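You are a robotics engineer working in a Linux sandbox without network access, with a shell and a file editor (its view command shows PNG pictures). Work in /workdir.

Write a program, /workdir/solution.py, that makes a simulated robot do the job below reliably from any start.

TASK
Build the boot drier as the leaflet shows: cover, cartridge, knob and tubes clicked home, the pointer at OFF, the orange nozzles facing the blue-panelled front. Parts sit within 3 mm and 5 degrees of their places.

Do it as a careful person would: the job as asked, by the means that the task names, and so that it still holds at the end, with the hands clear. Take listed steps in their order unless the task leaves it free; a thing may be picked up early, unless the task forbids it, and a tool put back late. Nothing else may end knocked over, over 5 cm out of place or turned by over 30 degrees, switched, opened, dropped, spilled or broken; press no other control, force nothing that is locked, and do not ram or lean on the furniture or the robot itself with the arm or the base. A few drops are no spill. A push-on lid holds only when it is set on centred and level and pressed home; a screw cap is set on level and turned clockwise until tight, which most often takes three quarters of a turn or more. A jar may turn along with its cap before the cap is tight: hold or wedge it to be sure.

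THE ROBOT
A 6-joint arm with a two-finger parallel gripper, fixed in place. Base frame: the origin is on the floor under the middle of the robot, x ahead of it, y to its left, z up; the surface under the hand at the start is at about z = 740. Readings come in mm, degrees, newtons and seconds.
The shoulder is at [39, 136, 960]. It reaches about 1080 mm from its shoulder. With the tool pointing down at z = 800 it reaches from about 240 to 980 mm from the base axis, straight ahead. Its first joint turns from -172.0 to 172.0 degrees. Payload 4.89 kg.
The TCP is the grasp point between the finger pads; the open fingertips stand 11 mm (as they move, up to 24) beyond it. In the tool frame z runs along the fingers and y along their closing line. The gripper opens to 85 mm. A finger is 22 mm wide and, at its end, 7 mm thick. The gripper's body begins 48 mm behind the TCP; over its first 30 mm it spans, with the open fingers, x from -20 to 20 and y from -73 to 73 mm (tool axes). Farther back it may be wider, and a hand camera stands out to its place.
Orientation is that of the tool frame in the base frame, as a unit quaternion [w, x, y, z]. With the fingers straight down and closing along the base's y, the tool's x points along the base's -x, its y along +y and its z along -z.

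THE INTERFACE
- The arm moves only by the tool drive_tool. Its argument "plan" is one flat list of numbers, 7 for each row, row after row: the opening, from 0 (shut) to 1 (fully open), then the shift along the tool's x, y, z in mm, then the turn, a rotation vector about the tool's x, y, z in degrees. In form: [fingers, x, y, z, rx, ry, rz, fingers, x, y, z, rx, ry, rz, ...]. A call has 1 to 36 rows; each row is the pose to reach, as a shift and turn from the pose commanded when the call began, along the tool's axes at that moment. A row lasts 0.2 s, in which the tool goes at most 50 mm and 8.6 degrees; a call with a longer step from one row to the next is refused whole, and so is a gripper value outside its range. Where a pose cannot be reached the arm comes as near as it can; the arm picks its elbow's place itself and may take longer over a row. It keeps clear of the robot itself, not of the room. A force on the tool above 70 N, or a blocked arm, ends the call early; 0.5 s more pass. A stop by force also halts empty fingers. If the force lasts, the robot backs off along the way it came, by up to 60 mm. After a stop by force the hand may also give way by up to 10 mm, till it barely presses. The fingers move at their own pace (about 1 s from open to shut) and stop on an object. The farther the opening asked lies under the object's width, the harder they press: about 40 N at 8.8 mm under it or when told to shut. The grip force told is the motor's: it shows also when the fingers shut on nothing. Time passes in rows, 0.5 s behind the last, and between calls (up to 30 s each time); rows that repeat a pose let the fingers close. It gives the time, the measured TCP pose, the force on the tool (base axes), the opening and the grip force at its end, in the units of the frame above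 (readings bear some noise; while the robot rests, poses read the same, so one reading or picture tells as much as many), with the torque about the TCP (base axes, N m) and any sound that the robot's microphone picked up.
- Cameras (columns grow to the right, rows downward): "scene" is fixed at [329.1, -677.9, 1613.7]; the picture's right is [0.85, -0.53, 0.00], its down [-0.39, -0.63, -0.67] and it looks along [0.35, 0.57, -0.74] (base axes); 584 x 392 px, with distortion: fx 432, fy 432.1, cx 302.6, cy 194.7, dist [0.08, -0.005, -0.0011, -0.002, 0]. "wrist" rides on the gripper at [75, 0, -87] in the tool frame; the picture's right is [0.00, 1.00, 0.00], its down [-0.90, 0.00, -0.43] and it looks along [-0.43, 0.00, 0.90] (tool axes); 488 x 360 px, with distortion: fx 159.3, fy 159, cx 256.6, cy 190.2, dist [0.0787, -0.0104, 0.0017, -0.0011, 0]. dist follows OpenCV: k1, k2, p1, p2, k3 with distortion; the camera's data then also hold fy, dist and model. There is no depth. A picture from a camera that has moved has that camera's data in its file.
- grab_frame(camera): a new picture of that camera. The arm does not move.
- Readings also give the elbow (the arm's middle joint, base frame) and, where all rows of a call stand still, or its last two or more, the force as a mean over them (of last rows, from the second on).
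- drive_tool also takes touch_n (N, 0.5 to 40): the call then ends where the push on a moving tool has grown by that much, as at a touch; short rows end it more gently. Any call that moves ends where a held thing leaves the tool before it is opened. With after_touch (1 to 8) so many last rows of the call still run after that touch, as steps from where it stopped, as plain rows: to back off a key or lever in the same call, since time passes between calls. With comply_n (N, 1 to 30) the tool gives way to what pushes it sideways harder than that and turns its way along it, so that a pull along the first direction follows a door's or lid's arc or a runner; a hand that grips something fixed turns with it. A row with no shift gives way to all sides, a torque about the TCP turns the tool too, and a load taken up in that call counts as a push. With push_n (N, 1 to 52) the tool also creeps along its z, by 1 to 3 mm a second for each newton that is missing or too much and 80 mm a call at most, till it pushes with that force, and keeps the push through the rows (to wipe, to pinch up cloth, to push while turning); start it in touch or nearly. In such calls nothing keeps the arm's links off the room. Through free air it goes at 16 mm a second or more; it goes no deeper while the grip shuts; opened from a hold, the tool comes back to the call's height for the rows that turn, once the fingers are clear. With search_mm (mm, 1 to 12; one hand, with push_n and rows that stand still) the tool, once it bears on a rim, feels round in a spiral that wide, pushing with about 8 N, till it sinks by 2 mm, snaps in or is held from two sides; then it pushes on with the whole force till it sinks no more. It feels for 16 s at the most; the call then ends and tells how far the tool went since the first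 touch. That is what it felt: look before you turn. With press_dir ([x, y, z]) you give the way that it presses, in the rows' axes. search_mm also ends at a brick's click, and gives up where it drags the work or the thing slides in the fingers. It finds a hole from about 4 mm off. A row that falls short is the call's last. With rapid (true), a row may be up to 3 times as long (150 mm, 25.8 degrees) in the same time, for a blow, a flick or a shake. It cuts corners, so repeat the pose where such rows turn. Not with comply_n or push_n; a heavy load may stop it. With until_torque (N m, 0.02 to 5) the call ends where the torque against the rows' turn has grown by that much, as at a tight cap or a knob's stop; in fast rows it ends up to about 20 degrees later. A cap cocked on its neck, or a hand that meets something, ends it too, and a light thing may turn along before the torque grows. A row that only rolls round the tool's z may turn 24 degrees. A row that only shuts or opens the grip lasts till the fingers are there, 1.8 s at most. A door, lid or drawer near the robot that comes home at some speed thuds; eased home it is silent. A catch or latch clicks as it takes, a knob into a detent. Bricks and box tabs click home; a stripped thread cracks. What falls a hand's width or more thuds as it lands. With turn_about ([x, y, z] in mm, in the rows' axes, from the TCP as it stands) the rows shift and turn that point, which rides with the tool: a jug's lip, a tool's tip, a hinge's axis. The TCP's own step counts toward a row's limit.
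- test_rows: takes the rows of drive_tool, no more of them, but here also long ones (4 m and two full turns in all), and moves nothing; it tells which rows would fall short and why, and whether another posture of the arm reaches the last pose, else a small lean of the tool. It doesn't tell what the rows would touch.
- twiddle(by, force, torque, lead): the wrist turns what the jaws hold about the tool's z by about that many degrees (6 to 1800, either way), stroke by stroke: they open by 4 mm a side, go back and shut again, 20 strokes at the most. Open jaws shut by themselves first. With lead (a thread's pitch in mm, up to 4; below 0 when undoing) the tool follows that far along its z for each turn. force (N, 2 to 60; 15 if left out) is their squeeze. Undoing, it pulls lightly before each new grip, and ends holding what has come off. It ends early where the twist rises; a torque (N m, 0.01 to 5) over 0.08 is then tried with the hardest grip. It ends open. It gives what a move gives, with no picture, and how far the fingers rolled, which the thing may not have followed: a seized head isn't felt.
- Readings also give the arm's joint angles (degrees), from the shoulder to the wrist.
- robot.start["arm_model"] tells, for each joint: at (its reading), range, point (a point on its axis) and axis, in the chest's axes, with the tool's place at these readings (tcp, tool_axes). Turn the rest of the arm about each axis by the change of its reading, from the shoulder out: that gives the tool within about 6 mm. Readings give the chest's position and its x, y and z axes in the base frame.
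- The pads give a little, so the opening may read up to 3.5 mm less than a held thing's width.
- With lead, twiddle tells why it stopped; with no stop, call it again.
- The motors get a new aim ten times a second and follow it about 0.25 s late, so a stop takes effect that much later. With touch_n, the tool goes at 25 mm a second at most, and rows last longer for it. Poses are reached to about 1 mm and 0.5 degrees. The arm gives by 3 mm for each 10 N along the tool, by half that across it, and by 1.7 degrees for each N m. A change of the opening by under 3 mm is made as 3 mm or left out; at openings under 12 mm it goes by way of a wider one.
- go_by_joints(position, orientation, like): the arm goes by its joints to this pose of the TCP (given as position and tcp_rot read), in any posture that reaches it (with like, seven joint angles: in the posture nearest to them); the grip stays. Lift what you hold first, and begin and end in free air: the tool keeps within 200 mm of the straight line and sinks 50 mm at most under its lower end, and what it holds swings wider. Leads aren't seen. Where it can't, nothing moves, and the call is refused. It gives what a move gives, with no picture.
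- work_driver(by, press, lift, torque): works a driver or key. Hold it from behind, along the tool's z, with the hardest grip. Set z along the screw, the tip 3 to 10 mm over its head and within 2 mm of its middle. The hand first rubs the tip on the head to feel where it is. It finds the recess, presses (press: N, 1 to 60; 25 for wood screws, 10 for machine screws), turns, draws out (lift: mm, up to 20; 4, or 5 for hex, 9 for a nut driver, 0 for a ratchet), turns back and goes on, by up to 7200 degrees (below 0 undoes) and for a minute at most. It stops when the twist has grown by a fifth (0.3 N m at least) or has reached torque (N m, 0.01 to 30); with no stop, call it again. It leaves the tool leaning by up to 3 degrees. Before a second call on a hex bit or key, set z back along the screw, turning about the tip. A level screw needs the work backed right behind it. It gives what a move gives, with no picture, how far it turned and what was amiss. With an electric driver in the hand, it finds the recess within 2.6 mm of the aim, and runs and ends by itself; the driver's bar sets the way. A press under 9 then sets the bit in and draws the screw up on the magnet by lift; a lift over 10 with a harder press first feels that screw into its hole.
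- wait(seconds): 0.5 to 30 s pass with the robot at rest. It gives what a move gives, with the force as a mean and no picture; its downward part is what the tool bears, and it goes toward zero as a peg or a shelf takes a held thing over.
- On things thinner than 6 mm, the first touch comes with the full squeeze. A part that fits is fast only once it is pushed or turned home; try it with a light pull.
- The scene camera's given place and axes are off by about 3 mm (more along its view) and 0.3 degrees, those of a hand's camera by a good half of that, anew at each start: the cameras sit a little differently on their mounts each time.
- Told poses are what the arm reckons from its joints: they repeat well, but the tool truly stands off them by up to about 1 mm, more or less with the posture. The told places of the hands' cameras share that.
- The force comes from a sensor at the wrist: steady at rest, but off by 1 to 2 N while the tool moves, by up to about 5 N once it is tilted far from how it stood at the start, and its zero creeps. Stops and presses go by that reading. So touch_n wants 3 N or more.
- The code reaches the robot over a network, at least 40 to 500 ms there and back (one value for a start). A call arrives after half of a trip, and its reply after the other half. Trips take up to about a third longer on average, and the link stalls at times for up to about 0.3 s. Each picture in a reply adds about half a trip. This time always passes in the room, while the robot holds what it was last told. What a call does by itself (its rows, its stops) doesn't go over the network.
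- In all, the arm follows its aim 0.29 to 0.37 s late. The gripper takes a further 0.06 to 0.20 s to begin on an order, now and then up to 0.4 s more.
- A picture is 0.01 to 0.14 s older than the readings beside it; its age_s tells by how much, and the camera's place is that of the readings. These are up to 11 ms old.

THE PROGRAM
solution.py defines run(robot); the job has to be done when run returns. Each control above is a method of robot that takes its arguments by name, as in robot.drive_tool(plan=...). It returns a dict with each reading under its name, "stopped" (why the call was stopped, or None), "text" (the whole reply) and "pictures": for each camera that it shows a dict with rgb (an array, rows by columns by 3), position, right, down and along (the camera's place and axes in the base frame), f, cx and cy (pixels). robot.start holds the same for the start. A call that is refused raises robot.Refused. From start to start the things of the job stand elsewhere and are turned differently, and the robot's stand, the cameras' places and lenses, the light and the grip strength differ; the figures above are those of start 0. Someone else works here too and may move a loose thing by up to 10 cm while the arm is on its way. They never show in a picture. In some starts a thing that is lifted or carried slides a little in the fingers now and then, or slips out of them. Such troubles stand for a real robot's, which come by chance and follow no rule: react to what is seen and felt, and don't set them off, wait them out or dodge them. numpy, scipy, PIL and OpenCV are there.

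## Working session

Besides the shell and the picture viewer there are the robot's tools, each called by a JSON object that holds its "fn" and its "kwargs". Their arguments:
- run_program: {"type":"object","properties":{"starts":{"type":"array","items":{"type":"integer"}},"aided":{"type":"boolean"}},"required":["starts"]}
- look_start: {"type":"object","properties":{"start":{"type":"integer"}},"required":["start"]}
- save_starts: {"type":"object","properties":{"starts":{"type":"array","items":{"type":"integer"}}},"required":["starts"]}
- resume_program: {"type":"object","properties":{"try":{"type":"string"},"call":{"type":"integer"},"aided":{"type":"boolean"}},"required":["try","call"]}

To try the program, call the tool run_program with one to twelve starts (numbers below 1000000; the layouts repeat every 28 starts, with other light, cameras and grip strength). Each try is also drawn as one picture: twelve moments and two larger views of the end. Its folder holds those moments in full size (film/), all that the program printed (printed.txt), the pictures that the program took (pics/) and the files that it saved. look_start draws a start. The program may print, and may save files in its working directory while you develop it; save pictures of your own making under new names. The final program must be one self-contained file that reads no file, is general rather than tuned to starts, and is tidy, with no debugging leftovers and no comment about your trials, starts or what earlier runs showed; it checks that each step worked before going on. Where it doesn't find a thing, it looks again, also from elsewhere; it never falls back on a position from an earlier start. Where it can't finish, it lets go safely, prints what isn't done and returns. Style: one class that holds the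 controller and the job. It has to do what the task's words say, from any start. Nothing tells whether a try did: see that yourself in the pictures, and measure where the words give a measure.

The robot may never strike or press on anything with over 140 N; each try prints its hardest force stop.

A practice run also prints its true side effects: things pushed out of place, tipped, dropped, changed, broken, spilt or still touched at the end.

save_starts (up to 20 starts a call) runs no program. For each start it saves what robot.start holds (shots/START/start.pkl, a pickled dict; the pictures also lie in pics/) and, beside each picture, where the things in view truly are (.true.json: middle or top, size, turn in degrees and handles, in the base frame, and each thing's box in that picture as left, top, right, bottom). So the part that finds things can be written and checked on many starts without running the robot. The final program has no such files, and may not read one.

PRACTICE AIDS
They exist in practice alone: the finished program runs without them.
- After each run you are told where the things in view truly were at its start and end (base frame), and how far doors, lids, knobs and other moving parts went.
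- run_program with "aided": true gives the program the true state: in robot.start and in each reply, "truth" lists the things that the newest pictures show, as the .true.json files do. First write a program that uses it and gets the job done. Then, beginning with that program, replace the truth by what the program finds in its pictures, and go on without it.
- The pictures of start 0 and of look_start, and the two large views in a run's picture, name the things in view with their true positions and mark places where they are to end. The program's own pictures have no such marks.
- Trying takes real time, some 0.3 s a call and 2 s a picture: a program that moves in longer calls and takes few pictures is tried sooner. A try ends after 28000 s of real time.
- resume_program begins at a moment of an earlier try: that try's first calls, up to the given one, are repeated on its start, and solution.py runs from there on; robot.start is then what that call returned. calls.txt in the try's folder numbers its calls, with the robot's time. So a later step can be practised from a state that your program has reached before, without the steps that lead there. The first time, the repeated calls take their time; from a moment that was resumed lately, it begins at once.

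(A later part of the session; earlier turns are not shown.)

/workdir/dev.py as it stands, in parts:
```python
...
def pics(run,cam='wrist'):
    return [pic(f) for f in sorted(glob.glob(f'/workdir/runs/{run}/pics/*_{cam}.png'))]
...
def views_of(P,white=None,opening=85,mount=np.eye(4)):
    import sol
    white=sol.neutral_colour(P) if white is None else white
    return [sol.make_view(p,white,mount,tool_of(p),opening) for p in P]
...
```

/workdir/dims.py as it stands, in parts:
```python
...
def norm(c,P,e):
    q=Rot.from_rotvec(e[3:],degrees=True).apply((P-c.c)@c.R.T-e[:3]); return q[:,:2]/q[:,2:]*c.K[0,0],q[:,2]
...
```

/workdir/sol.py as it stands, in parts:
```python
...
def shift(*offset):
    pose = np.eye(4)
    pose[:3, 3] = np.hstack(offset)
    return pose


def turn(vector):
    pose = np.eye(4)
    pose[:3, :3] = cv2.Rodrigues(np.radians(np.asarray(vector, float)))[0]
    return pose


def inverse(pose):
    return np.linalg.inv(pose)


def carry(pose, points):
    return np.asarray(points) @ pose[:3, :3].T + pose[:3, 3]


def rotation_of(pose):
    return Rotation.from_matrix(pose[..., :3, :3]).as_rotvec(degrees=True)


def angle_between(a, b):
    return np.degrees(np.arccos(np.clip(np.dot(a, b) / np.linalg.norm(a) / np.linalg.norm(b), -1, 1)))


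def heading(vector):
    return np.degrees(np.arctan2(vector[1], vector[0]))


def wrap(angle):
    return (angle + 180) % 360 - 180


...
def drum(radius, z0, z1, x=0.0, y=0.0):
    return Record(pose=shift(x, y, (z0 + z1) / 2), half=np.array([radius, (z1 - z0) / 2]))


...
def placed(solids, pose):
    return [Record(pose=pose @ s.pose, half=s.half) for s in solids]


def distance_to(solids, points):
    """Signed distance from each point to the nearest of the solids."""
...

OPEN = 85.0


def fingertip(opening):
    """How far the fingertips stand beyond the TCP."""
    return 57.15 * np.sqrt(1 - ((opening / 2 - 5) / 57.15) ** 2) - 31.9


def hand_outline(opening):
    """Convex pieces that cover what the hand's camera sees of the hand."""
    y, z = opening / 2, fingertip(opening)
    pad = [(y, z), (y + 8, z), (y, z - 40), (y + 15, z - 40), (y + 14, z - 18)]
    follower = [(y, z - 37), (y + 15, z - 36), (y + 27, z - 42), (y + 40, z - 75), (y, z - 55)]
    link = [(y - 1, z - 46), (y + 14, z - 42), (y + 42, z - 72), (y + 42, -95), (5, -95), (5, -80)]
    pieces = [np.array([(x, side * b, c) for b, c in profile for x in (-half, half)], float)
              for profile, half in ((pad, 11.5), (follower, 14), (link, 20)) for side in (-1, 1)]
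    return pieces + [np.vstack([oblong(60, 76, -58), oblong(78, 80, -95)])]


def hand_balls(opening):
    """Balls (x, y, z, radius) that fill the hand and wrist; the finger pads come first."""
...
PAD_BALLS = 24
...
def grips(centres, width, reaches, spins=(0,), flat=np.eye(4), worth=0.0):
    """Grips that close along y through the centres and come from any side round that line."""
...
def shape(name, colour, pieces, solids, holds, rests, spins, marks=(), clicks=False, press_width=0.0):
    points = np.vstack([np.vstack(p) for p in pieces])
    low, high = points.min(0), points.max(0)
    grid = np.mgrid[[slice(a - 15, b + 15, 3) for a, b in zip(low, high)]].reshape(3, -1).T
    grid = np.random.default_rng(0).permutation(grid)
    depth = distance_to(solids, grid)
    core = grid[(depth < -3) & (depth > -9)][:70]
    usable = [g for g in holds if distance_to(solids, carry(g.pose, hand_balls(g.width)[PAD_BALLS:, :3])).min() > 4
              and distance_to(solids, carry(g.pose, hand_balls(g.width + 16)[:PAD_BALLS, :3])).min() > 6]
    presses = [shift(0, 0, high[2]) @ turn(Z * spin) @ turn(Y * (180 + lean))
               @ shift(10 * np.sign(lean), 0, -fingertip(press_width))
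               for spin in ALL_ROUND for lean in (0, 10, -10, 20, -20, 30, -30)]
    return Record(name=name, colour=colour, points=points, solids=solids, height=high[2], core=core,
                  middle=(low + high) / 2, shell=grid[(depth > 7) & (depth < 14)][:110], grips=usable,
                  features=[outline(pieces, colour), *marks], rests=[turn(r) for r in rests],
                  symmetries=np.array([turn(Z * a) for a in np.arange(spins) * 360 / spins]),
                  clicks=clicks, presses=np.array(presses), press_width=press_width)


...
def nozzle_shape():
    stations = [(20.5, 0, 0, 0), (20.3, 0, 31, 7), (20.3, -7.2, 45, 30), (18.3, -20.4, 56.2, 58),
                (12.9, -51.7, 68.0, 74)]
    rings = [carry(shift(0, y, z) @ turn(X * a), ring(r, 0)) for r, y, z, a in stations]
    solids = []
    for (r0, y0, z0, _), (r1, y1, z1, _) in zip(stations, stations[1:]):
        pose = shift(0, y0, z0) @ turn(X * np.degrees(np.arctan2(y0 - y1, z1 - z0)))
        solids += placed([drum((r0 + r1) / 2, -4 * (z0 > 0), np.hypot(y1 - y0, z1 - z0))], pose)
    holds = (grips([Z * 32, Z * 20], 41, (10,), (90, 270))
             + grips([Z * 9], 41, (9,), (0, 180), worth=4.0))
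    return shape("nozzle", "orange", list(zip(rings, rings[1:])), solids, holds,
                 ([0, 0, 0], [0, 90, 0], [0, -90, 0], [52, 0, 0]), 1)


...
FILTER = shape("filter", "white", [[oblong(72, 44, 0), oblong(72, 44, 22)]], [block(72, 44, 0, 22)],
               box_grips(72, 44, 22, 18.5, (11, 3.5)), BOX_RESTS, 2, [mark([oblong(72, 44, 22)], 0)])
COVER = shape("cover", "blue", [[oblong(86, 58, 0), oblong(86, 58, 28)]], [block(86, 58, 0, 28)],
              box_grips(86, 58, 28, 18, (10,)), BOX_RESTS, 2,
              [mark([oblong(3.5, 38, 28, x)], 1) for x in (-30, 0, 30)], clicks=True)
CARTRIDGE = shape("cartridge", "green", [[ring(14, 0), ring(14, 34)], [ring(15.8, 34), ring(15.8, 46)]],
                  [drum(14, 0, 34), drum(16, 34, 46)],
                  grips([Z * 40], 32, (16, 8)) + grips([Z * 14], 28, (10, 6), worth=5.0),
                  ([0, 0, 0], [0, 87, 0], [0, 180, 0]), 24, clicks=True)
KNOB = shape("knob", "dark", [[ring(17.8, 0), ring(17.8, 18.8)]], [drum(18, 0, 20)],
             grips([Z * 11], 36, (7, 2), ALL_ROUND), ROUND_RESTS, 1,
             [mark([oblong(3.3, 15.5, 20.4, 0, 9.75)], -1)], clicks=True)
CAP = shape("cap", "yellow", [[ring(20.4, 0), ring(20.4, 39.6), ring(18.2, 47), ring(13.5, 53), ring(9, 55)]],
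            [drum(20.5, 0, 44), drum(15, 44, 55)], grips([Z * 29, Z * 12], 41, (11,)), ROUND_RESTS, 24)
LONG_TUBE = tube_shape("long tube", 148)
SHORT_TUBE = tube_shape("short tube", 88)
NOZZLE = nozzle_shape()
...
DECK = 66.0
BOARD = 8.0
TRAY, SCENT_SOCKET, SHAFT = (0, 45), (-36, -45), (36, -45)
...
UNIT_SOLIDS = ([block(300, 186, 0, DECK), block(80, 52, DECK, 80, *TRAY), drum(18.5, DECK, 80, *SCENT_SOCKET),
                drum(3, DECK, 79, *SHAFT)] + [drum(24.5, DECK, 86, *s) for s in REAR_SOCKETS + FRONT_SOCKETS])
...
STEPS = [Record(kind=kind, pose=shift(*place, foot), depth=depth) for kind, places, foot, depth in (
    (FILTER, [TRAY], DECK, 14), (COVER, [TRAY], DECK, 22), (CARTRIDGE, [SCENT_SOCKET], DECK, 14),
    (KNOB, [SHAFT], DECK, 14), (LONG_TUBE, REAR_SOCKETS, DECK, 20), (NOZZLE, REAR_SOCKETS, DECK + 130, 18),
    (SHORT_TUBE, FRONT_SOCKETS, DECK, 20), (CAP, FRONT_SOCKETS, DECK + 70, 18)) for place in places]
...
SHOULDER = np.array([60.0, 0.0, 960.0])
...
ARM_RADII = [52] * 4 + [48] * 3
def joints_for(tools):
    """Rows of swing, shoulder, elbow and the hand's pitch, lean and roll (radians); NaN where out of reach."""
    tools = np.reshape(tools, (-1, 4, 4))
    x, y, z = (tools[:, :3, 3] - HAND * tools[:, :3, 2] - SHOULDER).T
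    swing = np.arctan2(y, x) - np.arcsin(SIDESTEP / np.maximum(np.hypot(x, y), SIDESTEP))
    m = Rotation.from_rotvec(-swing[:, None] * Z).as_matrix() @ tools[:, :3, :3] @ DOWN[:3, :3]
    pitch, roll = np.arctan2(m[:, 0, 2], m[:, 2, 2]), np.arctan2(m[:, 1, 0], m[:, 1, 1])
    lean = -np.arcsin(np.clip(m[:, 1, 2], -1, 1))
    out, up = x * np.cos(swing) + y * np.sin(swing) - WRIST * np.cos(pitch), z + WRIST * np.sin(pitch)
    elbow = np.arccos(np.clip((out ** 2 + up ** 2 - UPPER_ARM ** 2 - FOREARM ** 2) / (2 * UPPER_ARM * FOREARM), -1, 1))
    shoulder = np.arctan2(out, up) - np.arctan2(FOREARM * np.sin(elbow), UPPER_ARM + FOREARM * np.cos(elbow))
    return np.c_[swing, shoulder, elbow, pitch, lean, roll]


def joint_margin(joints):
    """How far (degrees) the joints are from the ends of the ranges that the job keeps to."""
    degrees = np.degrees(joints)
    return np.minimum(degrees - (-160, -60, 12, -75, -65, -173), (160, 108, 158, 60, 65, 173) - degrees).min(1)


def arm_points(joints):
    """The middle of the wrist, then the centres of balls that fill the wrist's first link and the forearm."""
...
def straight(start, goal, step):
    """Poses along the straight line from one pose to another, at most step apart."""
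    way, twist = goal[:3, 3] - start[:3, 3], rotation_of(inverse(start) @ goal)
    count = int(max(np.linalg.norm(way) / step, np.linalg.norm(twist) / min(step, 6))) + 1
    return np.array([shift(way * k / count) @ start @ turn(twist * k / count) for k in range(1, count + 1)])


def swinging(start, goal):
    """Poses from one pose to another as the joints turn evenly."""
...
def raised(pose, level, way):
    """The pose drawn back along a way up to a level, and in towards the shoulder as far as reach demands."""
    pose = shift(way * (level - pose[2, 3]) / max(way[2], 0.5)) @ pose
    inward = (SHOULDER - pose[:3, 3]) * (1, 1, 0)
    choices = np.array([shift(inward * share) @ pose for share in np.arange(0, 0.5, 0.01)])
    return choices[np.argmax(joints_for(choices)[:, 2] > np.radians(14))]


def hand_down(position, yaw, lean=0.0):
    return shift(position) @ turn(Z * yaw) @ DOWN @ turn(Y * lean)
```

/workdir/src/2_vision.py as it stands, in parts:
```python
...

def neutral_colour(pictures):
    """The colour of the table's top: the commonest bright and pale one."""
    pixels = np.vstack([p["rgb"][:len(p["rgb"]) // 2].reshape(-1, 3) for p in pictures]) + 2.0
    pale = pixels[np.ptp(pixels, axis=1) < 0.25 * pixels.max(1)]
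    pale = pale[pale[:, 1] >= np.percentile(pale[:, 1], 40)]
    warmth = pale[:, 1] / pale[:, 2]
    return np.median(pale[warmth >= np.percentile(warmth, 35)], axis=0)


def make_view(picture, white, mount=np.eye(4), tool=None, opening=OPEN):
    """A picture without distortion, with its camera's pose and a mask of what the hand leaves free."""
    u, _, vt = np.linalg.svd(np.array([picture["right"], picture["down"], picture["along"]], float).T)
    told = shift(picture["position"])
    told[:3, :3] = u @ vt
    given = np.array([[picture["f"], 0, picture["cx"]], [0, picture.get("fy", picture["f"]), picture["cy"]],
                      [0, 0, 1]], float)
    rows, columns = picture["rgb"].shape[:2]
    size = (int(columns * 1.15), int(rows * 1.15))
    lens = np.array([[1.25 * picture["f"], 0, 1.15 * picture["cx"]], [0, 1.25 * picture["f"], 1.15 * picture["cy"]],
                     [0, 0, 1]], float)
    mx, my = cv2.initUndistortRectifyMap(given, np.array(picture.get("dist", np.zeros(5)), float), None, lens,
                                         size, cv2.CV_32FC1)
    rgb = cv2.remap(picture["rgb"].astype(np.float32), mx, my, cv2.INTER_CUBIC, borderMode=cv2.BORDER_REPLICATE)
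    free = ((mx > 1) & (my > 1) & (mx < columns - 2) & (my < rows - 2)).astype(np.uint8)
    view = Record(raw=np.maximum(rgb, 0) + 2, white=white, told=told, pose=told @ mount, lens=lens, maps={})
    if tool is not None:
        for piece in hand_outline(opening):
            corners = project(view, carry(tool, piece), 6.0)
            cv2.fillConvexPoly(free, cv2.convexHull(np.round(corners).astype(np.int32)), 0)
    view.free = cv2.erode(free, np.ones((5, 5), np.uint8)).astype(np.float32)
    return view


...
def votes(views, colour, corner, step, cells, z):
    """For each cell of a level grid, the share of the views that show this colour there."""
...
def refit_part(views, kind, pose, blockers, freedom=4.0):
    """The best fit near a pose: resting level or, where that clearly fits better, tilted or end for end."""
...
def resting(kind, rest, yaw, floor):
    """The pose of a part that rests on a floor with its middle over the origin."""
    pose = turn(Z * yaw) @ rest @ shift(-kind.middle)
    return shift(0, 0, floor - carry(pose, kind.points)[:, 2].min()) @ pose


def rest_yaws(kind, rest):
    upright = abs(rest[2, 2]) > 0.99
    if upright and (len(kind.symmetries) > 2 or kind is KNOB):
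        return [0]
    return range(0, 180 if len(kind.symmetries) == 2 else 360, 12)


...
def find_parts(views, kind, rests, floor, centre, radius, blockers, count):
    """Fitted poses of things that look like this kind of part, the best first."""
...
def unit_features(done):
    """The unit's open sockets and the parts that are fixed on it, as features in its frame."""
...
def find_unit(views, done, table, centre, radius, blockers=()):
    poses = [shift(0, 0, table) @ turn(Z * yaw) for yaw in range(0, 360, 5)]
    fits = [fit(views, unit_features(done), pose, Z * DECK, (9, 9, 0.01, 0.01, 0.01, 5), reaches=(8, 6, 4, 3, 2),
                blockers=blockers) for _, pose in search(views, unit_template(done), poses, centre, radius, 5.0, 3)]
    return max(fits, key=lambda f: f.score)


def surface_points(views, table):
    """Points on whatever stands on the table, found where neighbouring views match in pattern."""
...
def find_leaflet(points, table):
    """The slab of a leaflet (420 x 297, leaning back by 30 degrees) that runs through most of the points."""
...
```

```bash
cd /workdir
grep -n -i "snap\|heard\|left the" runs/009_start18/printed.txt | head -12; head -c 1500 runs/009_start18/printed.txt; ls runs/009_start18; head -30 runs/009_start18/calls.txt | cut -c1-200
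```

```text
7:push30 40.3 [519.9, -215.3, 851.5] [-5.9, 4.9, 25.3] 31.6 ['heard: snap']
8:['stopped', 'text', 'time', 'position', 'tcp_rot', 'wrist_force', 'mean force', 'wrist_torque', 'width', 'gripper_force', 'joint angles', 'elbow', "joints allow a turn about the tool's z of", 'chest position', 'chest axes', 'heard', 'truth', 'pictures']
31:toppush 113.4 [521.8, -287.5, 850.0] [-8.0, 8.3, 49.0] 0.0 ['heard: snap']
32:['stopped', 'text', 'time', 'position', 'tcp_rot', 'wrist_force', 'mean force', 'wrist_torque', 'width', 'gripper_force', 'joint angles', 'elbow', "joints allow a turn about the tool's z of", 'chest position', 'chest axes', 'heard', 'truth', 'pictures']
46:toppush 177.1 [619.7, -357.1, 977.7] [-7.1, 5.3, 48.7] 21.6 ['heard: snap']
47:['stopped', 'text', 'time', 'position', 'tcp_rot', 'wrist_force', 'mean force', 'wrist_torque', 'width', 'gripper_force', 'joint angles', 'elbow', "joints allow a turn about the tool's z of", 'chest position', 'chest axes', 'heard', 'truth', 'pictures']
48:rise45 178.7 [620.6, -356.9, 1000.2] [-0.1, 1.0, 0.2] 20.0 ['stopped in row 3: the held thing left the tool; the commande']
90:cover grip 347.7 [477.3, -11.8, 833.6] [-13.4, 7.0, 17.1] 44.4 ['stops so far: 8, the hardest at 111 N', 'stopped in row 1: the held thing left the tool; the commande']
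91:lift 349.5 [480.7, -13.3, 837.4] [0.5, -0.5, -0.7] 8.0 ['stops so far: 8, the hardest at 111 N', 'stopped in row 2: the held thing left the tool; the commande']
cartridge grip 11.3 [570.1, -464.7, 793.6] [0.2, 0.8, 0.5] 31.6 []
lift 13.3 [569.8, -465.1, 818.4] [0.2, 0.1, 0.3] 31.6 []
zf 852.1560017444993
touch 26.2 [520.6, -215.6, 864.4] [0.0, 1.5, 0.7] 31.6 []
push10 35.9 [519.0, -215.9, 860.7] [-1.4, 0.3, 3.5] 31.6 ['the tool went since the first touch: [-1.6, -0.4, -3.7]', 'stopped in row 5: it sank and bears again, or is held from t']
push20 38.1 [519.1, -215.5, 856.2] [-6.4, 0.8, 16.3] 31.6 []
push30 40.3 [519.9, -215.3, 851.5] [-5.9, 4.9, 25.3] 31.6 ['heard: snap']
['stopped', 'text', 'time', 'position', 'tcp_rot', 'wrist_force', 'mean force', 'wrist_torque', 'width', 'gripper_force', 'joint angles', 'elbow', "joints allow a turn about the tool's z of", 'chest position', 'chest axes', 'heard', 'truth', 'pictures']
still 41.8 [519.9, -215.3, 851.5] [-5.6, 4.9, 25.4] 31.6 []
up 43.3 [520.0, -215.2, 851.5] [-2.0, 1.6, 5.0] 31.6 []
open 45.9 [520.0, -215.2, 851.6] [-0.2, 0.7, 0.7] 48.0 []
rise45 47.6 [519.6, -215.2, 894.0] [0.1, -0.6, -0.5] 48.0 []
[([520.0, -215.0, 829.0], -88.0, 2)]
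toptouch 54.0 [521.4, -216.1, 876.6] [0.7, 0.6, 1.7] 0.0 []
toppush 56.5 [521.6, -215.1, 876.4] [-7.2, 8.8, 48.2] 0.0 []
rise45 58.2 [521.7, -215.1, 901.8] [-0.4, 0.2, -0.4] 0.0 []
[([520.0, -214.0, 829.0], -88.0, 1)]
knob grip 70.3 [509.1, -484.8, 777.6] [0.0, 0.2, 1.8] 36.0 []
lift 72.2 [508.9, -484.1, 802.1] [0.7, 0.0, 0.1] 36.0 []
zf 834.7264069161823
touch 87.2 [521.3, -287.6, 848.1] [1.0, 0.2, 1.4] 36.0 []
push10 93.2 [520.1, -286.0, 836.9] [0.6calls.txt
film
film.png
pics
printed.txt
solution.py
1 1.3 s drive_tool
2 4.3 s drive_tool
3 6.0 s drive_tool
4 7.4 s drive_tool
5 9.2 s drive_tool
6 11.3 s drive_tool
7 13.3 s drive_tool
8 13.8 s grab_frame
9 15.7 s drive_tool
10 17.3 s drive_tool
11 19.6 s drive_tool
12 21.4 s drive_tool
13 22.7 s drive_tool
14 23.1 s grab_frame
15 26.2 s drive_tool
16 35.9 s drive_tool
17 38.1 s drive_tool
18 40.3 s drive_tool
19 41.8 s drive_tool
20 43.3 s drive_tool
21 45.9 s drive_tool
22 47.6 s drive_tool
23 48.0 s grab_frame
24 51.0 s drive_tool
25 54.0 s drive_tool
26 56.5 s drive_tool
27 58.2 s drive_tool
28 58.7 s grab_frame
29 60.5 s drive_tool
30 63.0 s drive_tool
```

```bash
cd /workdir; python - <<'E'
s=open('src/1_shapes.py').read()
s=s.replace("(COVER, [TRAY], DECK, 22)","(COVER, [TRAY], DECK, 14)")
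s=s.replace("([0, 0, 0], [0, 90, 0], [0, -90, 0], [52, 0, 0]), 1)","([0, 0, 0], [0, 90, 0], [0, -90, 0]), 1)")
s=s.replace("OPEN = 85.0\n","OPEN = 85.0\nPLAY = 16.0\n")
s=s.replace("hand_balls(g.width + 16)","hand_balls(g.width + PLAY)")
s=s.replace("    y, z = opening / 2, fingertip(opening)\n    balls =","    y, z = min(opening, OPEN) / 2, fingertip(min(opening, OPEN))\n    balls =")
s=s.replace("[:PAD_BALLS, :3])).min() > 6]","[:PAD_BALLS, :3])).min() > 6]")
open('src/1_shapes.py','w').write(s)
s=open('src/3_arm.py').read()
s=s.replace("roll (radians); NaN where out of reach.","roll, in radians.")
open('src/3_arm.py','w').write(s)
E
cat > src/4_job.py <<'E'


# ---------------------------------------------------------------- the job

GUARD = 10.0          # N: the touch that ends a move towards things
HOVER = 22.0          # height of a carried part over its place while both are looked at
HOPELESS = 70.0       # effort beyond which a pose is not tried
SURE = 0.4            # least score of a fit that is believed
ATTEMPTS = 12


class BootDrier:
    """Moves the arm, keeps track of the things on the table and puts the drier together.

    A RuntimeError stands for a setback: the step is then taken up again from a new look.
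    """

    def __init__(self, robot):
        self.robot = robot
        self.clicked = False
        self.take(robot.start)
        self.opening = OPEN
        self.white = np.ones(3)
        self.mount = np.eye(4)
        self.table = 740.0
        self.unit = None
        self.done = []
        self.loose = []
        self.held = None
        self.last_seen = None
        self.fixtures = []
        self.clutter = cKDTree([SHOULDER])
        self.spots = np.zeros((0, 3))

    # ------------------------------------------------------------ moving

    def take(self, reply):
        self.tool = shift(reply["position"])
        self.tool[:3, :3] = Rotation.from_quat(np.roll(reply["tcp_rot"], -1)).as_matrix()
        self.width, self.force = reply["width"], np.array(reply["wrist_force"], float)
        self.clicked |= any(sound in str(reply.get("heard")) for sound in ("snap", "click"))
        return reply

    def drive(self, poses, **stops):
        """Sends the tool through the poses; tells why it was stopped on the way, if it was."""
        poses = np.array([*poses, poses[-1]])
        while len(poses):
            rows = inverse(self.tool) @ poses[:16]
            plan = np.c_[np.full(len(rows), self.opening / OPEN), rows[:, :3, 3], rotation_of(rows)]
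            stopped = self.take(self.robot.drive_tool(plan=plan.ravel().tolist(), **stops))["stopped"]
            emptied = bool(stopped) and "left the tool" in stopped
            if emptied:
                self.take(self.robot.wait(seconds=1.0))
            if self.held and self.width < self.held.width - 8:
                name, self.last_seen, self.held = self.held.kind.name, (self.tool @ self.held.in_hand)[:3, 3], None
                raise RuntimeError(f"the {name} slipped out of the fingers")
            if stopped and not emptied:
                return stopped
            poses = poses[np.linalg.norm(poses[:16, :3, 3] - self.tool[:3, 3], axis=1).argmin() if emptied else 16:]
        return None

    def follow(self, poses, **stops):
        stopped = self.drive(poses, **stops)
        if stopped:
            self.drive(straight(self.tool, self.tool @ shift(0, 0, -15), 5))
            raise RuntimeError(f"a move was cut short ({stopped})")

    def go(self, goal, step=30.0, **stops):
        self.follow(straight(self.tool, goal, step), **stops)

    def set_fingers(self, opening):
        self.opening = min(opening, OPEN)
        self.drive([self.tool] * 2)

    def lower(self, distance):
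        """Goes down slowly, at most this far, until something is touched."""
        self.drive(straight(self.tool, shift(0, 0, -distance) @ self.tool, 2.5), touch_n=6)

    def push(self, force, **options):
        """Presses straight down with a force, then takes the strain out of the arm."""
        before = self.force
        self.drive([self.tool] * 5, push_n=force, press_dir=(-self.tool[2, :3]).tolist(), **options)
        load = (self.force - before) @ self.tool[:3, :3]
        self.drive([self.tool @ shift(load * (0.17, 0.17, 0.34))])

    def travel(self, goal, opening=None):
        """Rises, swings over and sinks to the goal, by the lowest way that has room to spare."""
        if opening is not None:
            self.opening = min(opening, OPEN)
        width = self.held.width if self.held else max(self.opening, self.width)
        far = np.linalg.norm((goal - self.tool)[:2, 3]) > 90
        ways = []
        for rise in (0, 30, 60, 100, 140, 190, 250):
            level = max(self.tool[2, 3], goal[2, 3]) + rise
            for slant, (out, back) in enumerate(((Z, Z), (-self.tool[:3, 2], -goal[:3, 2]))):
                top, over = raised(self.tool, level, out), raised(goal, level, back)
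                legs = [straight(self.tool, top, 30), swinging(top, over), straight(over, goal, 20)]
                cost = self.crowding(np.vstack([legs[0], legs[2]]), width, loaded=True).sum()
                cost += self.crowding(legs[1], width, loaded=True, spare=15.0, floor=160.0 * far).sum()
                ways.append((cost + 0.03 * rise + 0.2 * slant, top, over, legs))
        _, top, over, legs = min(ways, key=lambda way: way[0])
        if len(legs[0]) > 1:
            self.go(top)
        self.follow(swinging(self.tool, over))
        if np.linalg.norm((goal - self.tool)[:3, 3]) > 2:
            self.go(goal, 20, touch_n=GUARD)

    # ------------------------------------------------------------ room to move

    def part_solids(self, skip=None):
        things = [(step.kind, self.unit @ step.pose) for step in self.done]
        things += [(part.kind, part.pose) for part in self.loose if part is not skip]
        return [solid for kind, pose in things for solid in placed(kind.solids, pose)]

    def all_solids(self, skip=None):
        unit = placed(UNIT_SOLIDS, self.unit) if self.unit is not None else []
        return unit + self.fixtures + self.part_solids(skip)

    def gaps(self, points, skip=None):
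        """How far each point is from the nearest thing on the table."""
        low, high = points.reshape(-1, 3).min(0), points.reshape(-1, 3).max(0)
        near = [s for s in self.all_solids(skip)
                if np.linalg.norm(s.pose[:3, 3] - np.clip(s.pose[:3, 3], low, high)) < np.linalg.norm(s.half) + 150]
        return np.minimum(distance_to(near, points), self.clutter.query(points, distance_upper_bound=150)[0])

    def crowding(self, tools, opening, skip=None, loaded=False, spare=0.0, floor=0.0):
        """For each tool pose, a cost that soars as the hand, arm or load nears a thing or a joint its end."""
        joints = joints_for(tools)
        margin = joint_margin(joints)
        cost, ok = np.full(len(tools), 1e3), margin > 0
        if ok.any():
            balls = hand_balls(opening)
            if loaded and self.held:
                core = carry(self.held.in_hand, self.held.kind.core)
                balls = np.vstack([balls, np.c_[core, np.full(len(core), 6.0)]])
            centres = np.einsum("nij,bj->nbi", tools[ok, :3, :3], balls[:, :3]) + tools[ok, None, :3, 3]
            centres = np.concatenate([centres, arm_points(joints[ok])], axis=1)
            gap = np.minimum(self.gaps(centres, skip), centres[..., 2] - self.table - floor)
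            gap = np.maximum(gap - np.r_[balls[:, 3], ARM_RADII] - spare, -12)
            pads, rest = gap[:, :PAD_BALLS].min(1), gap[:, PAD_BALLS:].min(1)
            cost[ok] = np.minimum(12 * np.exp(-pads / 1.5) + 3 * np.exp(-pads / 6) + 50 * np.exp(-rest / 5)
                                  + 8 * np.exp(-margin[ok] / 5), 500)
        return cost

    def effort(self, tools, width, skip=None):
        """How awkward it is to come to each of these tool poses, hold there and leave again."""
        lean = np.degrees(np.arccos(np.clip(-tools[:, 2, 2], -1, 1)))
        cost = 0.1 * lean + (lean / 25) ** 2 + np.where(lean < 62, 0, 1e3)
        cost += 0.2 * np.abs(joints_for(tools)[:, 5] - joints_for(self.tool)[0, 5])
        worst = np.zeros(len(tools))
        for play, up, back in ((PLAY, 0, 0), (0, 0, 0), (0, 45, 0), (PLAY, 0, 75), (PLAY, 0, 35), (0, 20, 0)):
            live = cost + worst < HOPELESS
            if live.any():
                poses = shift(0, 0, up) @ tools[live] @ shift(0, 0, -back)
                worst[live] = np.maximum(worst[live], self.crowding(poses, width + play, skip))
        return cost + worst

    def grip_efforts(self, part, pose):
        """The effort of each of a part's grips (rows) in each of its symmetries (columns) at a pose."""
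        kind = part.kind
        tools = pose @ kind.symmetries @ np.array([grip.pose for grip in kind.grips])[:, None]
        widths = np.array([grip.width for grip in kind.grips])
        efforts = np.zeros(tools.shape[:2])
        for width in set(widths):
            chosen = tools[widths == width]
            efforts[widths == width] = self.effort(chosen.reshape(-1, 4, 4), width, part).reshape(chosen.shape[:2])
        return efforts

    def stopovers(self, part, near):
        """Poses in which a part may be put down on bare table, as steps in the unit's frame."""
        if not len(self.spots):
            return []
        room = np.minimum(self.spots[:, 2], self.gaps(np.c_[self.spots[:, :2], [self.table + 30] * len(self.spots)], part))
        merit = (np.minimum(room, 130) - 0.12 * np.abs(np.hypot(*self.spots[:, :2].T) - 560)
                 - 0.04 * np.linalg.norm(self.spots[:, :2] - near[:2], axis=1))
        spot = inverse(self.unit) @ shift(*self.spots[merit.argmax(), :2], 0)
        return [Record(kind=part.kind, depth=0, pose=spot @ resting(part.kind, rest, yaw, self.table))
                for rest in part.kind.rests if rest[2, 2] > -0.5 for yaw in rest_yaws(part.kind, rest)[::3]]

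    def choose_grip(self, part, step):
        """The easiest grip, and where to take the part with it: to its place, or aside for a better grip."""
        kind = part.kind
        own = np.array([grip.cost for grip in kind.grips])
        taking = self.grip_efforts(part, part.pose)
        placing = 1.5 * self.grip_efforts(part, self.unit @ step.pose).min(1)
        targets, costs = [step], [own + taking.min(1) + placing]
        stops = self.stopovers(part, part.pose[:3, 3]) if costs[0].min() > 45 else []
        if stops:
            there = np.array([own + self.grip_efforts(part, self.unit @ stop.pose).min(1) for stop in stops])
            onward = (there + placing).min(1)
            onward = np.minimum(onward, ((there[:, None] + there).min(2) + onward + 25).min(1))
            targets, costs = targets + stops, costs + list(taking.min(1) + there + onward[:, None] + 25)
        target, index = np.unravel_index(np.argmin(costs), np.shape(costs))
        if taking[index].min() > HOPELESS or np.min(costs) > 4 * HOPELESS:
            self.forget(part)
            raise RuntimeError(f"there is no room to take the {kind.name}")
        grip = kind.grips[index]
        return kind.symmetries[taking[index].argmin()] @ grip.pose, grip.width, targets[target]

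    # ------------------------------------------------------------ looking

    def look(self):
        picture = self.take(self.robot.grab_frame(camera="wrist"))["pictures"]["wrist"]
        return make_view(picture, self.white, self.mount, self.tool, np.clip(self.width, 0, OPEN))

    def look_from(self, poses):
        views = []
        for pose in poses:
            choices = np.array([raised(pose, pose[2, 3] + rise, Z) for rise in (0, 50, 100, 150)])
            cost = self.crowding(choices, OPEN, loaded=True, spare=20.0) + np.arange(4)
            self.travel(choices[cost.argmin()], None if self.held else OPEN)
            views.append(self.look())
        return views

    def sweep(self, bearing):
        """Views of the whole working area round a bearing, from a near and a far arc."""
        stations = [(480, 410, 0, a) for a in (33, 11, -11, -33)] + [(720, 380, -12, a) for a in (-33, -11, 11, 33)]
        return self.look_from([turn(Z * (bearing + a)) @ hand_down((radius, 0, self.table + height), 0, lean)
                               for radius, height, lean, a in stations])

    def look_round(self, centre):
        frame = shift(*centre[:2], self.table) @ turn(Z * heading(centre))
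        return self.look_from([frame @ hand_down((x, y, 250), yaw, -8)
                               for x, y, yaw in ((-40, -110, 20), (20, 0, 0), (-40, 110, -20))])

    def survey(self):
        """Finds the unit, calibrates the hand's camera on it, and finds the parts and all that is in the way."""
        scene = self.robot.start["pictures"]["scene"]
        guess = find_unit([make_view(scene, neutral_colour([scene["rgb"]]))], [], self.table, (450, 0), 650)
        for bearing in [heading(guess.pose[:3, 3])] * (guess.score > SURE) + [0, -60, 60]:
            views = self.sweep(bearing)
            self.white = neutral_colour([view.raw for view in views])
            for view in views:
                view.white = self.white
            unit = find_unit(views, [], self.table, turn(Z * bearing)[:2, 0] * 600, 500)
            if unit.score > SURE:
                break
        else:
            raise RuntimeError("the blower unit is not to be seen")
        self.unit = unit.pose
        above = shift(*unit.pose[:2, 3], self.table + DECK) @ turn(Z * heading(unit.pose[:3, 3]))
        close = self.look_from([above @ hand_down((0, 0, 0), yaw, lean) @ shift(-20, 0, -140)
                                for yaw, lean in ((60, -15), (-30, 0), (-120, 15))])
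        unit = fit(views + close, unit_features([]), unit.pose, Z * DECK, (5, 5, 3, 0.01, 0.01, 3),
                   reaches=(6, 4, 3, 2, 1.5, 1.5), mount=np.eye(4))
        if unit.score > SURE:
            self.unit, self.mount, self.table = unit.pose, unit.mount, unit.pose[2, 3]
        for view in views:
            view.pose = view.told @ self.mount
        self.take_stock(views, self.unit[:3, 3], 640, False)
        self.map_table(views)

    def take_stock(self, views, centre, radius, fallen):
        """Looks for the parts that are still needed and not known; fallen ones may lie any way up, also on the unit."""
        for kind in (LONG_TUBE, SHORT_TUBE, NOZZLE, CAP, COVER, CARTRIDGE, KNOB, FILTER):
            missing = (sum(step.kind is kind for step in STEPS[len(self.done):])
                       - sum(part.kind is kind for part in self.loose))
            if missing <= 0:
                continue
            rests = kind.rests if fallen else kind.rests[:2 if kind is CARTRIDGE else 1]
            blockers = placed(UNIT_SOLIDS, self.unit) + self.part_solids()
            found = find_parts(views, kind, rests, self.table, centre, radius, blockers, 4 if fallen else 7)
            if fallen:
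                found += find_parts(views, kind, rests, self.table + DECK, self.unit[:3, 3], 170, blockers, 3)
            for seen in sorted(found, key=lambda f: -f.merit):
                apart = np.median(distance_to(self.part_solids(), carry(seen.pose, kind.core))) > 3
                if missing and apart and seen.score > SURE and seen.merit > 0.27:
                    self.loose.append(Record(kind=kind, pose=seen.pose, views=views))
                    missing -= 1

    def map_table(self, views):
        """Notes the leaflet, the boards with their pegs, other people's things, and where the table is bare."""
        points = surface_points(views, self.table)
        points = points[distance_to(self.all_solids(), points) > 22]
        points = points[cKDTree(points).query(points, 12)[0][:, -1] < 20]
        self.fixtures = find_leaflet(points[np.linalg.norm(points - self.unit[:3, 3], axis=1) < 620], self.table)
        points = points[distance_to(self.fixtures, points) > 15]
        self.fixtures += placed([drum(130, 0, 1050)], shift(SHOULDER[0], 0, 0))
        self.fixtures += [solid for part in self.loose if part.kind in (LONG_TUBE, SHORT_TUBE, NOZZLE)
                          for solid in placed([drum(14, 0, 16)], part.pose)]
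        step, cells = 5.0, 280
        corner = self.unit[:2, 3] - step * cells / 2
        wood = votes(views, "wood", corner, step, cells, self.table + BOARD) > 0.6
        wood = ndimage.binary_closing(ndimage.binary_opening(wood, iterations=2), iterations=8)
        boards = corner + step * np.argwhere(wood.T)
        self.clutter = cKDTree(np.vstack([points, np.c_[boards, np.full(len(boards), self.table + BOARD)]]))
        bare = ndimage.binary_closing(votes(views, "pale", corner, step, cells, self.table) > 0.5) & ~wood
        room = step * ndimage.distance_transform_edt(bare).T[::4, ::4]
        self.spots = np.c_[corner + 4 * step * np.argwhere(room > 50), room[room > 50]]

    def track_unit(self, view):
        """Corrects the unit's pose by a view of it; looks for it where it is not found there."""
        blockers = self.part_solids()
        if self.held:
            blockers += placed(self.held.kind.solids, self.tool @ self.held.in_hand)
        seen = fit([view], unit_features(self.done), self.unit, Z * DECK, (2, 2, 0.4, 0.03, 0.03, 0.7), self.unit,
                   blockers=blockers)
        if seen.score < SURE:
            self.find_unit_again(self.look_round(self.unit[:3, 3]))
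            raise RuntimeError("the blower unit was not where it had been")
        self.unit = seen.pose

    def find_unit_again(self, views):
        seen = find_unit(views, self.done, self.table, self.unit[:3, 3], 170)
        if seen.score > SURE:
            self.unit = seen.pose

    def track_held(self, view):
        """Corrects how the part sits in the fingers; it may have slid down or swung between the pads."""
        part = self.held
        pivot = inverse(part.in_hand)[:3, 3]
        fits = []
        for sag, swing in ((0, 0), (7, 0), (0, 8), (0, -8), (7, 16), (7, -16)):
            pose = shift(0, 0, -sag) @ self.tool @ turn(Y * swing) @ part.in_hand
            seen = fit_part([view], part.kind, pose, pivot, (2.5, 0.5, 2.5, 0.7, 3, 1.5), axes=self.tool)
            fits.append((seen.score - 0.06 * bool(sag or swing), seen))
        seen = max(fits, key=lambda f: f[0])[1]
        if seen.score > 0.3:
            part.in_hand = inverse(self.tool) @ seen.pose

    def inspect(self, part, view):
        """Corrects a loose part's pose by a close view; forgets the part where the view does not show it."""
        kind, blockers = part.kind, self.part_solids(part)
        pose = refit_part([view] + part.views, kind, part.pose, blockers).pose
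        seen = fit_part([view], kind, pose, kind.middle, (2, 2, 0.7, 0.1, 0.1, 2), blockers=blockers, reaches=(3, 2, 1.5))
        if seen.score < SURE:
            self.forget(part)
            raise RuntimeError(f"the {kind.name} is not where it was")
        part.pose, part.views = seen.pose, [view] + part.views[:8]

    def forget(self, part):
        self.last_seen = carry(part.pose, part.kind.middle)
        self.loose = [other for other in self.loose if other is not part]

    def find(self, step):
        """The loose part for a step. A lost one is looked for where it was seen last, then everywhere."""
        goal = (self.unit @ step.pose)[:3, 3]
        if self.last_seen is not None:
            centre, self.last_seen = self.last_seen, None
            views = self.look_round(centre)
            if np.linalg.norm((centre - self.unit[:3, 3])[:2]) < 250:
                self.find_unit_again(views)
            self.take_stock(views, centre, 220, True)
        if not any(part.kind is step.kind for part in self.loose):
            views = self.sweep(heading(self.unit[:3, 3]) + np.random.uniform(-12, 12))
            self.find_unit_again(views)
            self.take_stock(views, self.unit[:3, 3], 680, True)
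        parts = [part for part in self.loose if part.kind is step.kind]
        if not parts:
            raise RuntimeError(f"no {step.kind.name} is to be seen")
        return min(parts, key=lambda part: np.linalg.norm(part.pose[:3, 3] - goal))

    # ------------------------------------------------------------ handling

    def misfit(self, pose, step):
        """How far a part at a pose is from its place: sideways, upwards, in tilt and in turn."""
        local = inverse(self.unit @ step.pose) @ pose
        period = 360 / len(step.kind.symmetries)
        twist = abs(wrap(heading(local[:, 0]) * 360 / period)) * period / 360 if period > 90 else 0.0
        offset = carry(local, Z * step.depth) - Z * step.depth
        return Record(aside=np.hypot(*offset[:2]), above=offset[2], tilt=angle_between(local[:3, 2], Z), twist=twist)

    def stands_in(self, part, step):
        off = self.misfit(part.pose, step)
        return off.aside < 3.5 and off.above < step.depth - 3 and off.tilt < 8 and off.twist < 4

    def standoff(self, part, tool):
        """How far the hand has to draw back from a part for the fingers to be clear of it."""
        return max(70.0, 45 - carry(inverse(tool) @ part.pose, part.kind.points)[:, 2].min())

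    def pick(self, part, step):
        """Takes hold of a part, after a last look from just over it, and lifts it."""
        for _ in range(3):
            grip, width, target = self.choose_grip(part, step)
            planned = part.pose @ grip
            self.travel(planned @ shift(0, 0, -self.standoff(part, planned)), width + PLAY)
            self.inspect(part, self.look())
            change = inverse(planned) @ part.pose @ grip
            if np.linalg.norm(change[:3, 3]) < 8 and np.linalg.norm(rotation_of(change)) < 10:
                break
        else:
            self.forget(part)
            raise RuntimeError(f"the {part.kind.name} is hard to make out")
        try:
            self.go(part.pose @ grip @ shift(0, 0, -40), 20, touch_n=GUARD)
            self.go(part.pose @ grip, 5, touch_n=GUARD)
        finally:
            self.forget(part)
        self.set_fingers(0)
        if not width - 5 < self.width < width + 3.5:
            self.set_fingers(width + PLAY)
            self.go(self.tool @ shift(0, 0, -70), 15)
            raise RuntimeError(f"the fingers did not close on the {part.kind.name}")
        part.in_hand, part.width, part.target = inverse(grip), self.width, target
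        self.held, self.last_seen, self.clicked = part, None, False
        self.go(shift(0, 0, 30) @ self.tool, 8)

    def deliver(self):
        """Takes the part in the hand to its target, lines it up by sight, lowers it in and lets go."""
        part, step = self.held, self.held.target
        choices = self.unit @ step.pose @ part.kind.symmetries @ inverse(part.in_hand)
        spin = part.kind.symmetries[self.effort(choices, part.width).argmin()]

        def tool_for(height):
            return shift(0, 0, step.depth + height) @ self.unit @ step.pose @ spin @ inverse(part.in_hand)

        def off():
            return self.misfit(self.tool @ part.in_hand, step)

        self.travel(tool_for(HOVER))
        for _ in range(3):
            view = self.look()
            self.track_held(view)
            if step.depth:
                self.track_unit(view)
            if off().aside < 3 and off().tilt < 2.5 or not step.depth:
                break
            self.go(tool_for(HOVER), 5, touch_n=GUARD)
        self.go(tool_for(6), 5, touch_n=GUARD)
        for _ in range(2):
            if off().aside > 0.5 and step.depth:
                self.go(tool_for(5), 5)
        self.lower(step.depth + 12)
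        if step.depth:
            self.plug_in(part, step, off)
        self.let_go()

    def plug_in(self, part, step, off):
        """Feels the part into its seat and pushes it as far as the grip allows."""
        if off().above > 3.5:
            self.push(10, search_mm=4)
        if off().above > step.depth - 3 and not self.clicked:
            self.go(shift(0, 0, HOVER) @ self.tool, 8)
            raise RuntimeError(f"the {part.kind.name} did not find its seat")
        if part.kind.clicks and not self.clicked:
            self.push(28, comply_n=4)
        elif off().above > 2:
            self.push(14, comply_n=4)

    def let_go(self):
        part, self.held = self.held, None
        part.pose, part.views = self.tool @ part.in_hand, []
        self.loose.append(part)
        self.set_fingers(part.width + PLAY)
        self.go(self.tool @ shift(0, 0, -self.standoff(part, self.tool)), 15)

    def press(self, part, step):
        """Presses a part home with the fingertips on its top."""
        kind = part.kind
        choices = self.unit @ step.pose @ kind.presses
        tool = choices[self.effort(choices, kind.press_width, part).argmin()]
        height = max(self.misfit(part.pose, step).above, 0) + 12
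        self.travel(shift(0, 0, height) @ tool, kind.press_width)
        self.lower(height + 5)
        self.push(50 if kind.clicks else 15, comply_n=4)
        self.go(self.tool @ shift(0, 0, -45), 15)
        self.set_fingers(60)
        part.views = []

    def check(self, part, step):
        """Looks at a part that was just let go of or pressed, and tells whether it stands in its place."""
        view = self.look()
        if part.target is step:
            self.track_unit(view)
        self.inspect(part, view)
        return self.stands_in(part, step)

    def carry_out(self, step):
        """Does one step of the leaflet, from whatever state the last attempt left."""
        if not self.held:
            part = self.find(step)
            if not self.stands_in(part, step):
                self.pick(part, step)
        if self.held:
            part = self.held
            self.deliver()
            if not self.check(part, step):
                return False
        for _ in range(3):
            if self.clicked if step.kind.clicks else self.misfit(part.pose, step).above < 2.5:
                break
            part.target = step
            self.press(part, step)
            if not self.check(part, step):
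                return False
        self.forget(part)
        self.last_seen, self.clicked = None, False
        return True

    def retire(self):
        """Puts down whatever is still in the hand and raises the hand clear."""
        if self.held:
            stops = self.stopovers(self.held, self.tool[:3, 3])
            if stops:
                efforts = [self.effort(self.unit @ stop.pose @ stop.kind.symmetries @ inverse(self.held.in_hand),
                                       self.held.width).min() for stop in stops]
                self.held.target = stops[int(np.argmin(efforts))]
                self.deliver()
        self.travel(turn(Z * heading(self.tool[:3, 3])) @ hand_down((450, 0, self.table + 400), 0), OPEN)

    def run(self):
        setbacks = (RuntimeError, self.robot.Refused)
        try:
            self.survey()
            for step in STEPS:
                for _ in range(ATTEMPTS):
                    try:
                        if self.carry_out(step):
                            self.done.append(step)
                            break
                    except setbacks as trouble:
                        print(f"{step.kind.name}: {trouble}")
                else:
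                    raise RuntimeError(f"the {step.kind.name} could not be fitted")
        except setbacks as trouble:
            print(f"Stopping: {trouble}")
        try:
            self.retire()
        except setbacks as trouble:
            print(f"Could not clear the hand: {trouble}")
        left = [step.kind.name for step in STEPS[len(self.done):]]
        print(f"Not done: {', '.join(left)}" if left else "The boot drier is built.")


def run(robot):
    BootDrier(robot).run()
E
python - <<'E'
s=open('/workdir/src/2_vision.py').read()
s=s.replace('''def neutral_colour(pictures):''','''def neutral_colour(images):''').replace('''np.vstack([p["rgb"][:len(p["rgb"]) // 2].reshape(-1, 3) for p in pictures]) + 2.0''','''np.vstack([image[:len(image) // 2].reshape(-1, 3) for image in images]) + 1e-3''')
s=s.replace("    pale = pixels[np.ptp(pixels, axis=1) < 0.25 * pixels.max(1)]","    pale = pixels[np.ptp(pixels, axis=1) < 0.25 * pixels.max(1)]")
s=s.replace("raw=np.maximum(rgb, 0) + 2,","raw=np.maximum(rgb, 0) + 2,")
open('/workdir/src/2_vision.py','w').write(s)
s=open('/workdir/dev.py').read()
s=s.replace("sol.neutral_colour(P)","sol.neutral_colour([p['rgb']+2. for p in P])")
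open('/workdir/dev.py','w').write(s)
E
cat > src/9_debug.py <<'E'


# ================================================================ DEBUG (not in the final build)
import pickle as _pickle, time as _time, traceback as _tb
_NAMES = {'blower unit': 'unit', 'orange boot nozzle': 'nozzle', 'yellow glove cap': 'cap', 'air filter': 'filter', 'long tube': 'long tube', 'short tube': 'short tube', 'blue filter cover': 'cover', 'green scent cartridge': 'cartridge', 'timer knob': 'knob'}
_S = Record(log=None, now=0.0, pics=[], truth=None, fits=[], calls=0, me=None)
def _r(a, n=1): return np.round(np.asarray(a, float), n).tolist()
def _log(*a):
    if _S.log is None: _S.log = open('log.txt', 'w')
    print(f'{_S.now:6.1f} c{_S.calls}', *a, file=_S.log, flush=True)
def _err(name, pose, middle):
    if not _S.truth: return ''
    c = carry(pose, middle); T = [t for t in _S.truth if _NAMES.get(t['name']) == name]
    if not T: return '(no truth)'
    t = min(T, key=lambda t: np.linalg.norm(c - t['centre']))
    return f"err {_r(c - t['centre'])} yaw {wrap(heading(pose[:, 0]) - t['yaw']):.1f} tilt {angle_between(pose[:3, 2], Z):.1f}/{t['tilt']}"
_fit0, _fit_part0 = fit, fit_part
def fit(*a, **k):
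    f = _fit0(*a, **k); _S.fits.append(round(f.score, 2)); return f
def fit_part(*a, **k):
    n = len(_S.fits); f = _fit_part0(*a, **k); del _S.fits[n:]; _S.fits.append(round(f.score, 2)); return f
class _Debug(BootDrier):
    def take(s, reply):
        _S.now = reply['time']; _S.calls += reply is not s.robot.start
        if reply.get('truth'): _S.truth = reply['truth']
        if reply.get('heard'): _log('   heard', reply['heard'])
        if reply.get('stopped') and 'as much as was asked' not in reply['stopped']: _log('   stopped', reply['stopped'][:90])
        return super().take(reply)
    def look(s):
        v = super().look(); v.index = len(_S.pics) + 1
        _S.pics.append(dict(tool=s.tool, width=s.width, white=s.white, mount=s.mount, unit=s.unit, done=len(s.done), truth=_S.truth, time=_S.now,
                            held=s.held and (s.held.kind.name, s.held.in_hand), loose=[(p.kind.name, p.pose) for p in s.loose], fixtures=s.fixtures))
        return v
    def survey(s):
        super().survey()
        _log('survey mount', _r(s.mount[:3, 3]), _r(rotation_of(s.mount), 2), 'table', _r(s.table), 'unit', _r(s.unit[:2, 3]), round(heading(s.unit[:, 0])), 'fixtures', len(s.fixtures), 'spots', len(s.spots))
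    def take_stock(s, views, *a):
        old = list(s.loose); super().take_stock(views, *a)
        _log('stock', [(p.kind.name, _r(carry(p.pose, p.kind.middle), 0), round(angle_between(p.pose[:3, 2], Z))) for p in s.loose if not any(p is o for o in old)])
    def choose_grip(s, part, step):
        t = _time.process_time(); g, w, target = super().choose_grip(part, step); T = part.pose @ g
        _log(f'plan {part.kind.name} tcp {_r(g[:3, 3])} w{w} lean {angle_between(T[:3, 2], -Z):.0f} effort {s.effort(T[None], w, part)[0]:.0f} joints {_r(np.degrees(joints_for(T)[0]), 0)}', 'direct' if target is step else 'STOPOVER', f'{_time.process_time() - t:.1f}s')
        return g, w, target
    def inspect(s, part, view):
        _S.fits.clear(); old = carry(part.pose, part.kind.middle)
        try: super().inspect(part, view)
        finally: _log(f'  inspect p{view.index}', part.kind.name, _r(_S.fits, 2), 'moved', _r(carry(part.pose, part.kind.middle) - old), _err(part.kind.name, part.pose, part.kind.middle))
    def track_held(s, view):
        _S.fits.clear(); p = s.held; old = p.in_hand; super().track_held(view); d = p.in_hand @ inverse(old)
        _log(f'  held p{view.index}', _r(_S.fits, 2), 'w', s.width, 'change', _r(d[:3, 3]), _r(rotation_of(d)), _err(p.kind.name, s.tool @ p.in_hand, p.kind.middle))
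    def track_unit(s, view):
        _S.fits.clear(); old = s.unit
        try: super().track_unit(view)
        finally: _log(f'  unit p{view.index}', _r(_S.fits[:1], 2), 'moved', _r((s.unit - old)[:3, 3]), _r(wrap(heading(s.unit[:, 0]) - heading(old[:, 0])), 2), _err('unit', s.unit, Z * 43))
    def _off(s):
        if not s.held: return f'z {s.tool[2, 3]:.1f}'
        o = s.misfit(s.tool @ s.held.in_hand, s.held.target); return f'aside {o.aside:.1f} above {o.above:.1f} tilt {o.tilt:.1f} twist {o.twist:.1f} lean {angle_between(s.tool[:3, 2], -Z):.0f}'
    def lower(s, d):
        a = s._off(); super().lower(d); _log('  lower', a, '->', s._off(), _r(s.force))
    def push(s, f, **k):
        super().push(f, **k); _log('  push', f, list(k), s._off(), _r(s.force), 'w', s.width)
    def check(s, part, step):
        ok = super().check(part, step); o = s.misfit(part.pose, step)
        _log('  check', ok, {k: round(float(v), 1) for k, v in vars(o).items()}, 'clicked' if s.clicked else ''); return ok
    def carry_out(s, step):
        _log('STEP', len(s.done), step.kind.name)
        try: return super().carry_out(step)
        except Exception as e:
            _log('TROUBLE', e); raise
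def run(robot):
    me = _Debug(robot)
    try: me.run()
    except Exception: _log(_tb.format_exc()); print(_tb.format_exc()[-600:])
    _log('END', len(me.done))
    _pickle.dump(_S.pics, open('pics.pkl', 'wb'))
E
cat > build.sh <<'E'
#!/bin/bash
# ./build.sh [final]  -> solution.py (with the debug layer unless final) and sol.py (never with it)
cd /workdir && cat src/[0-8]_*.py > sol.py && if [ "$1" = final ]; then cp sol.py solution.py; else cat sol.py src/9_debug.py > solution.py; fi
E
./build.sh; python -c "import solution"
```

```text
(no output)
```

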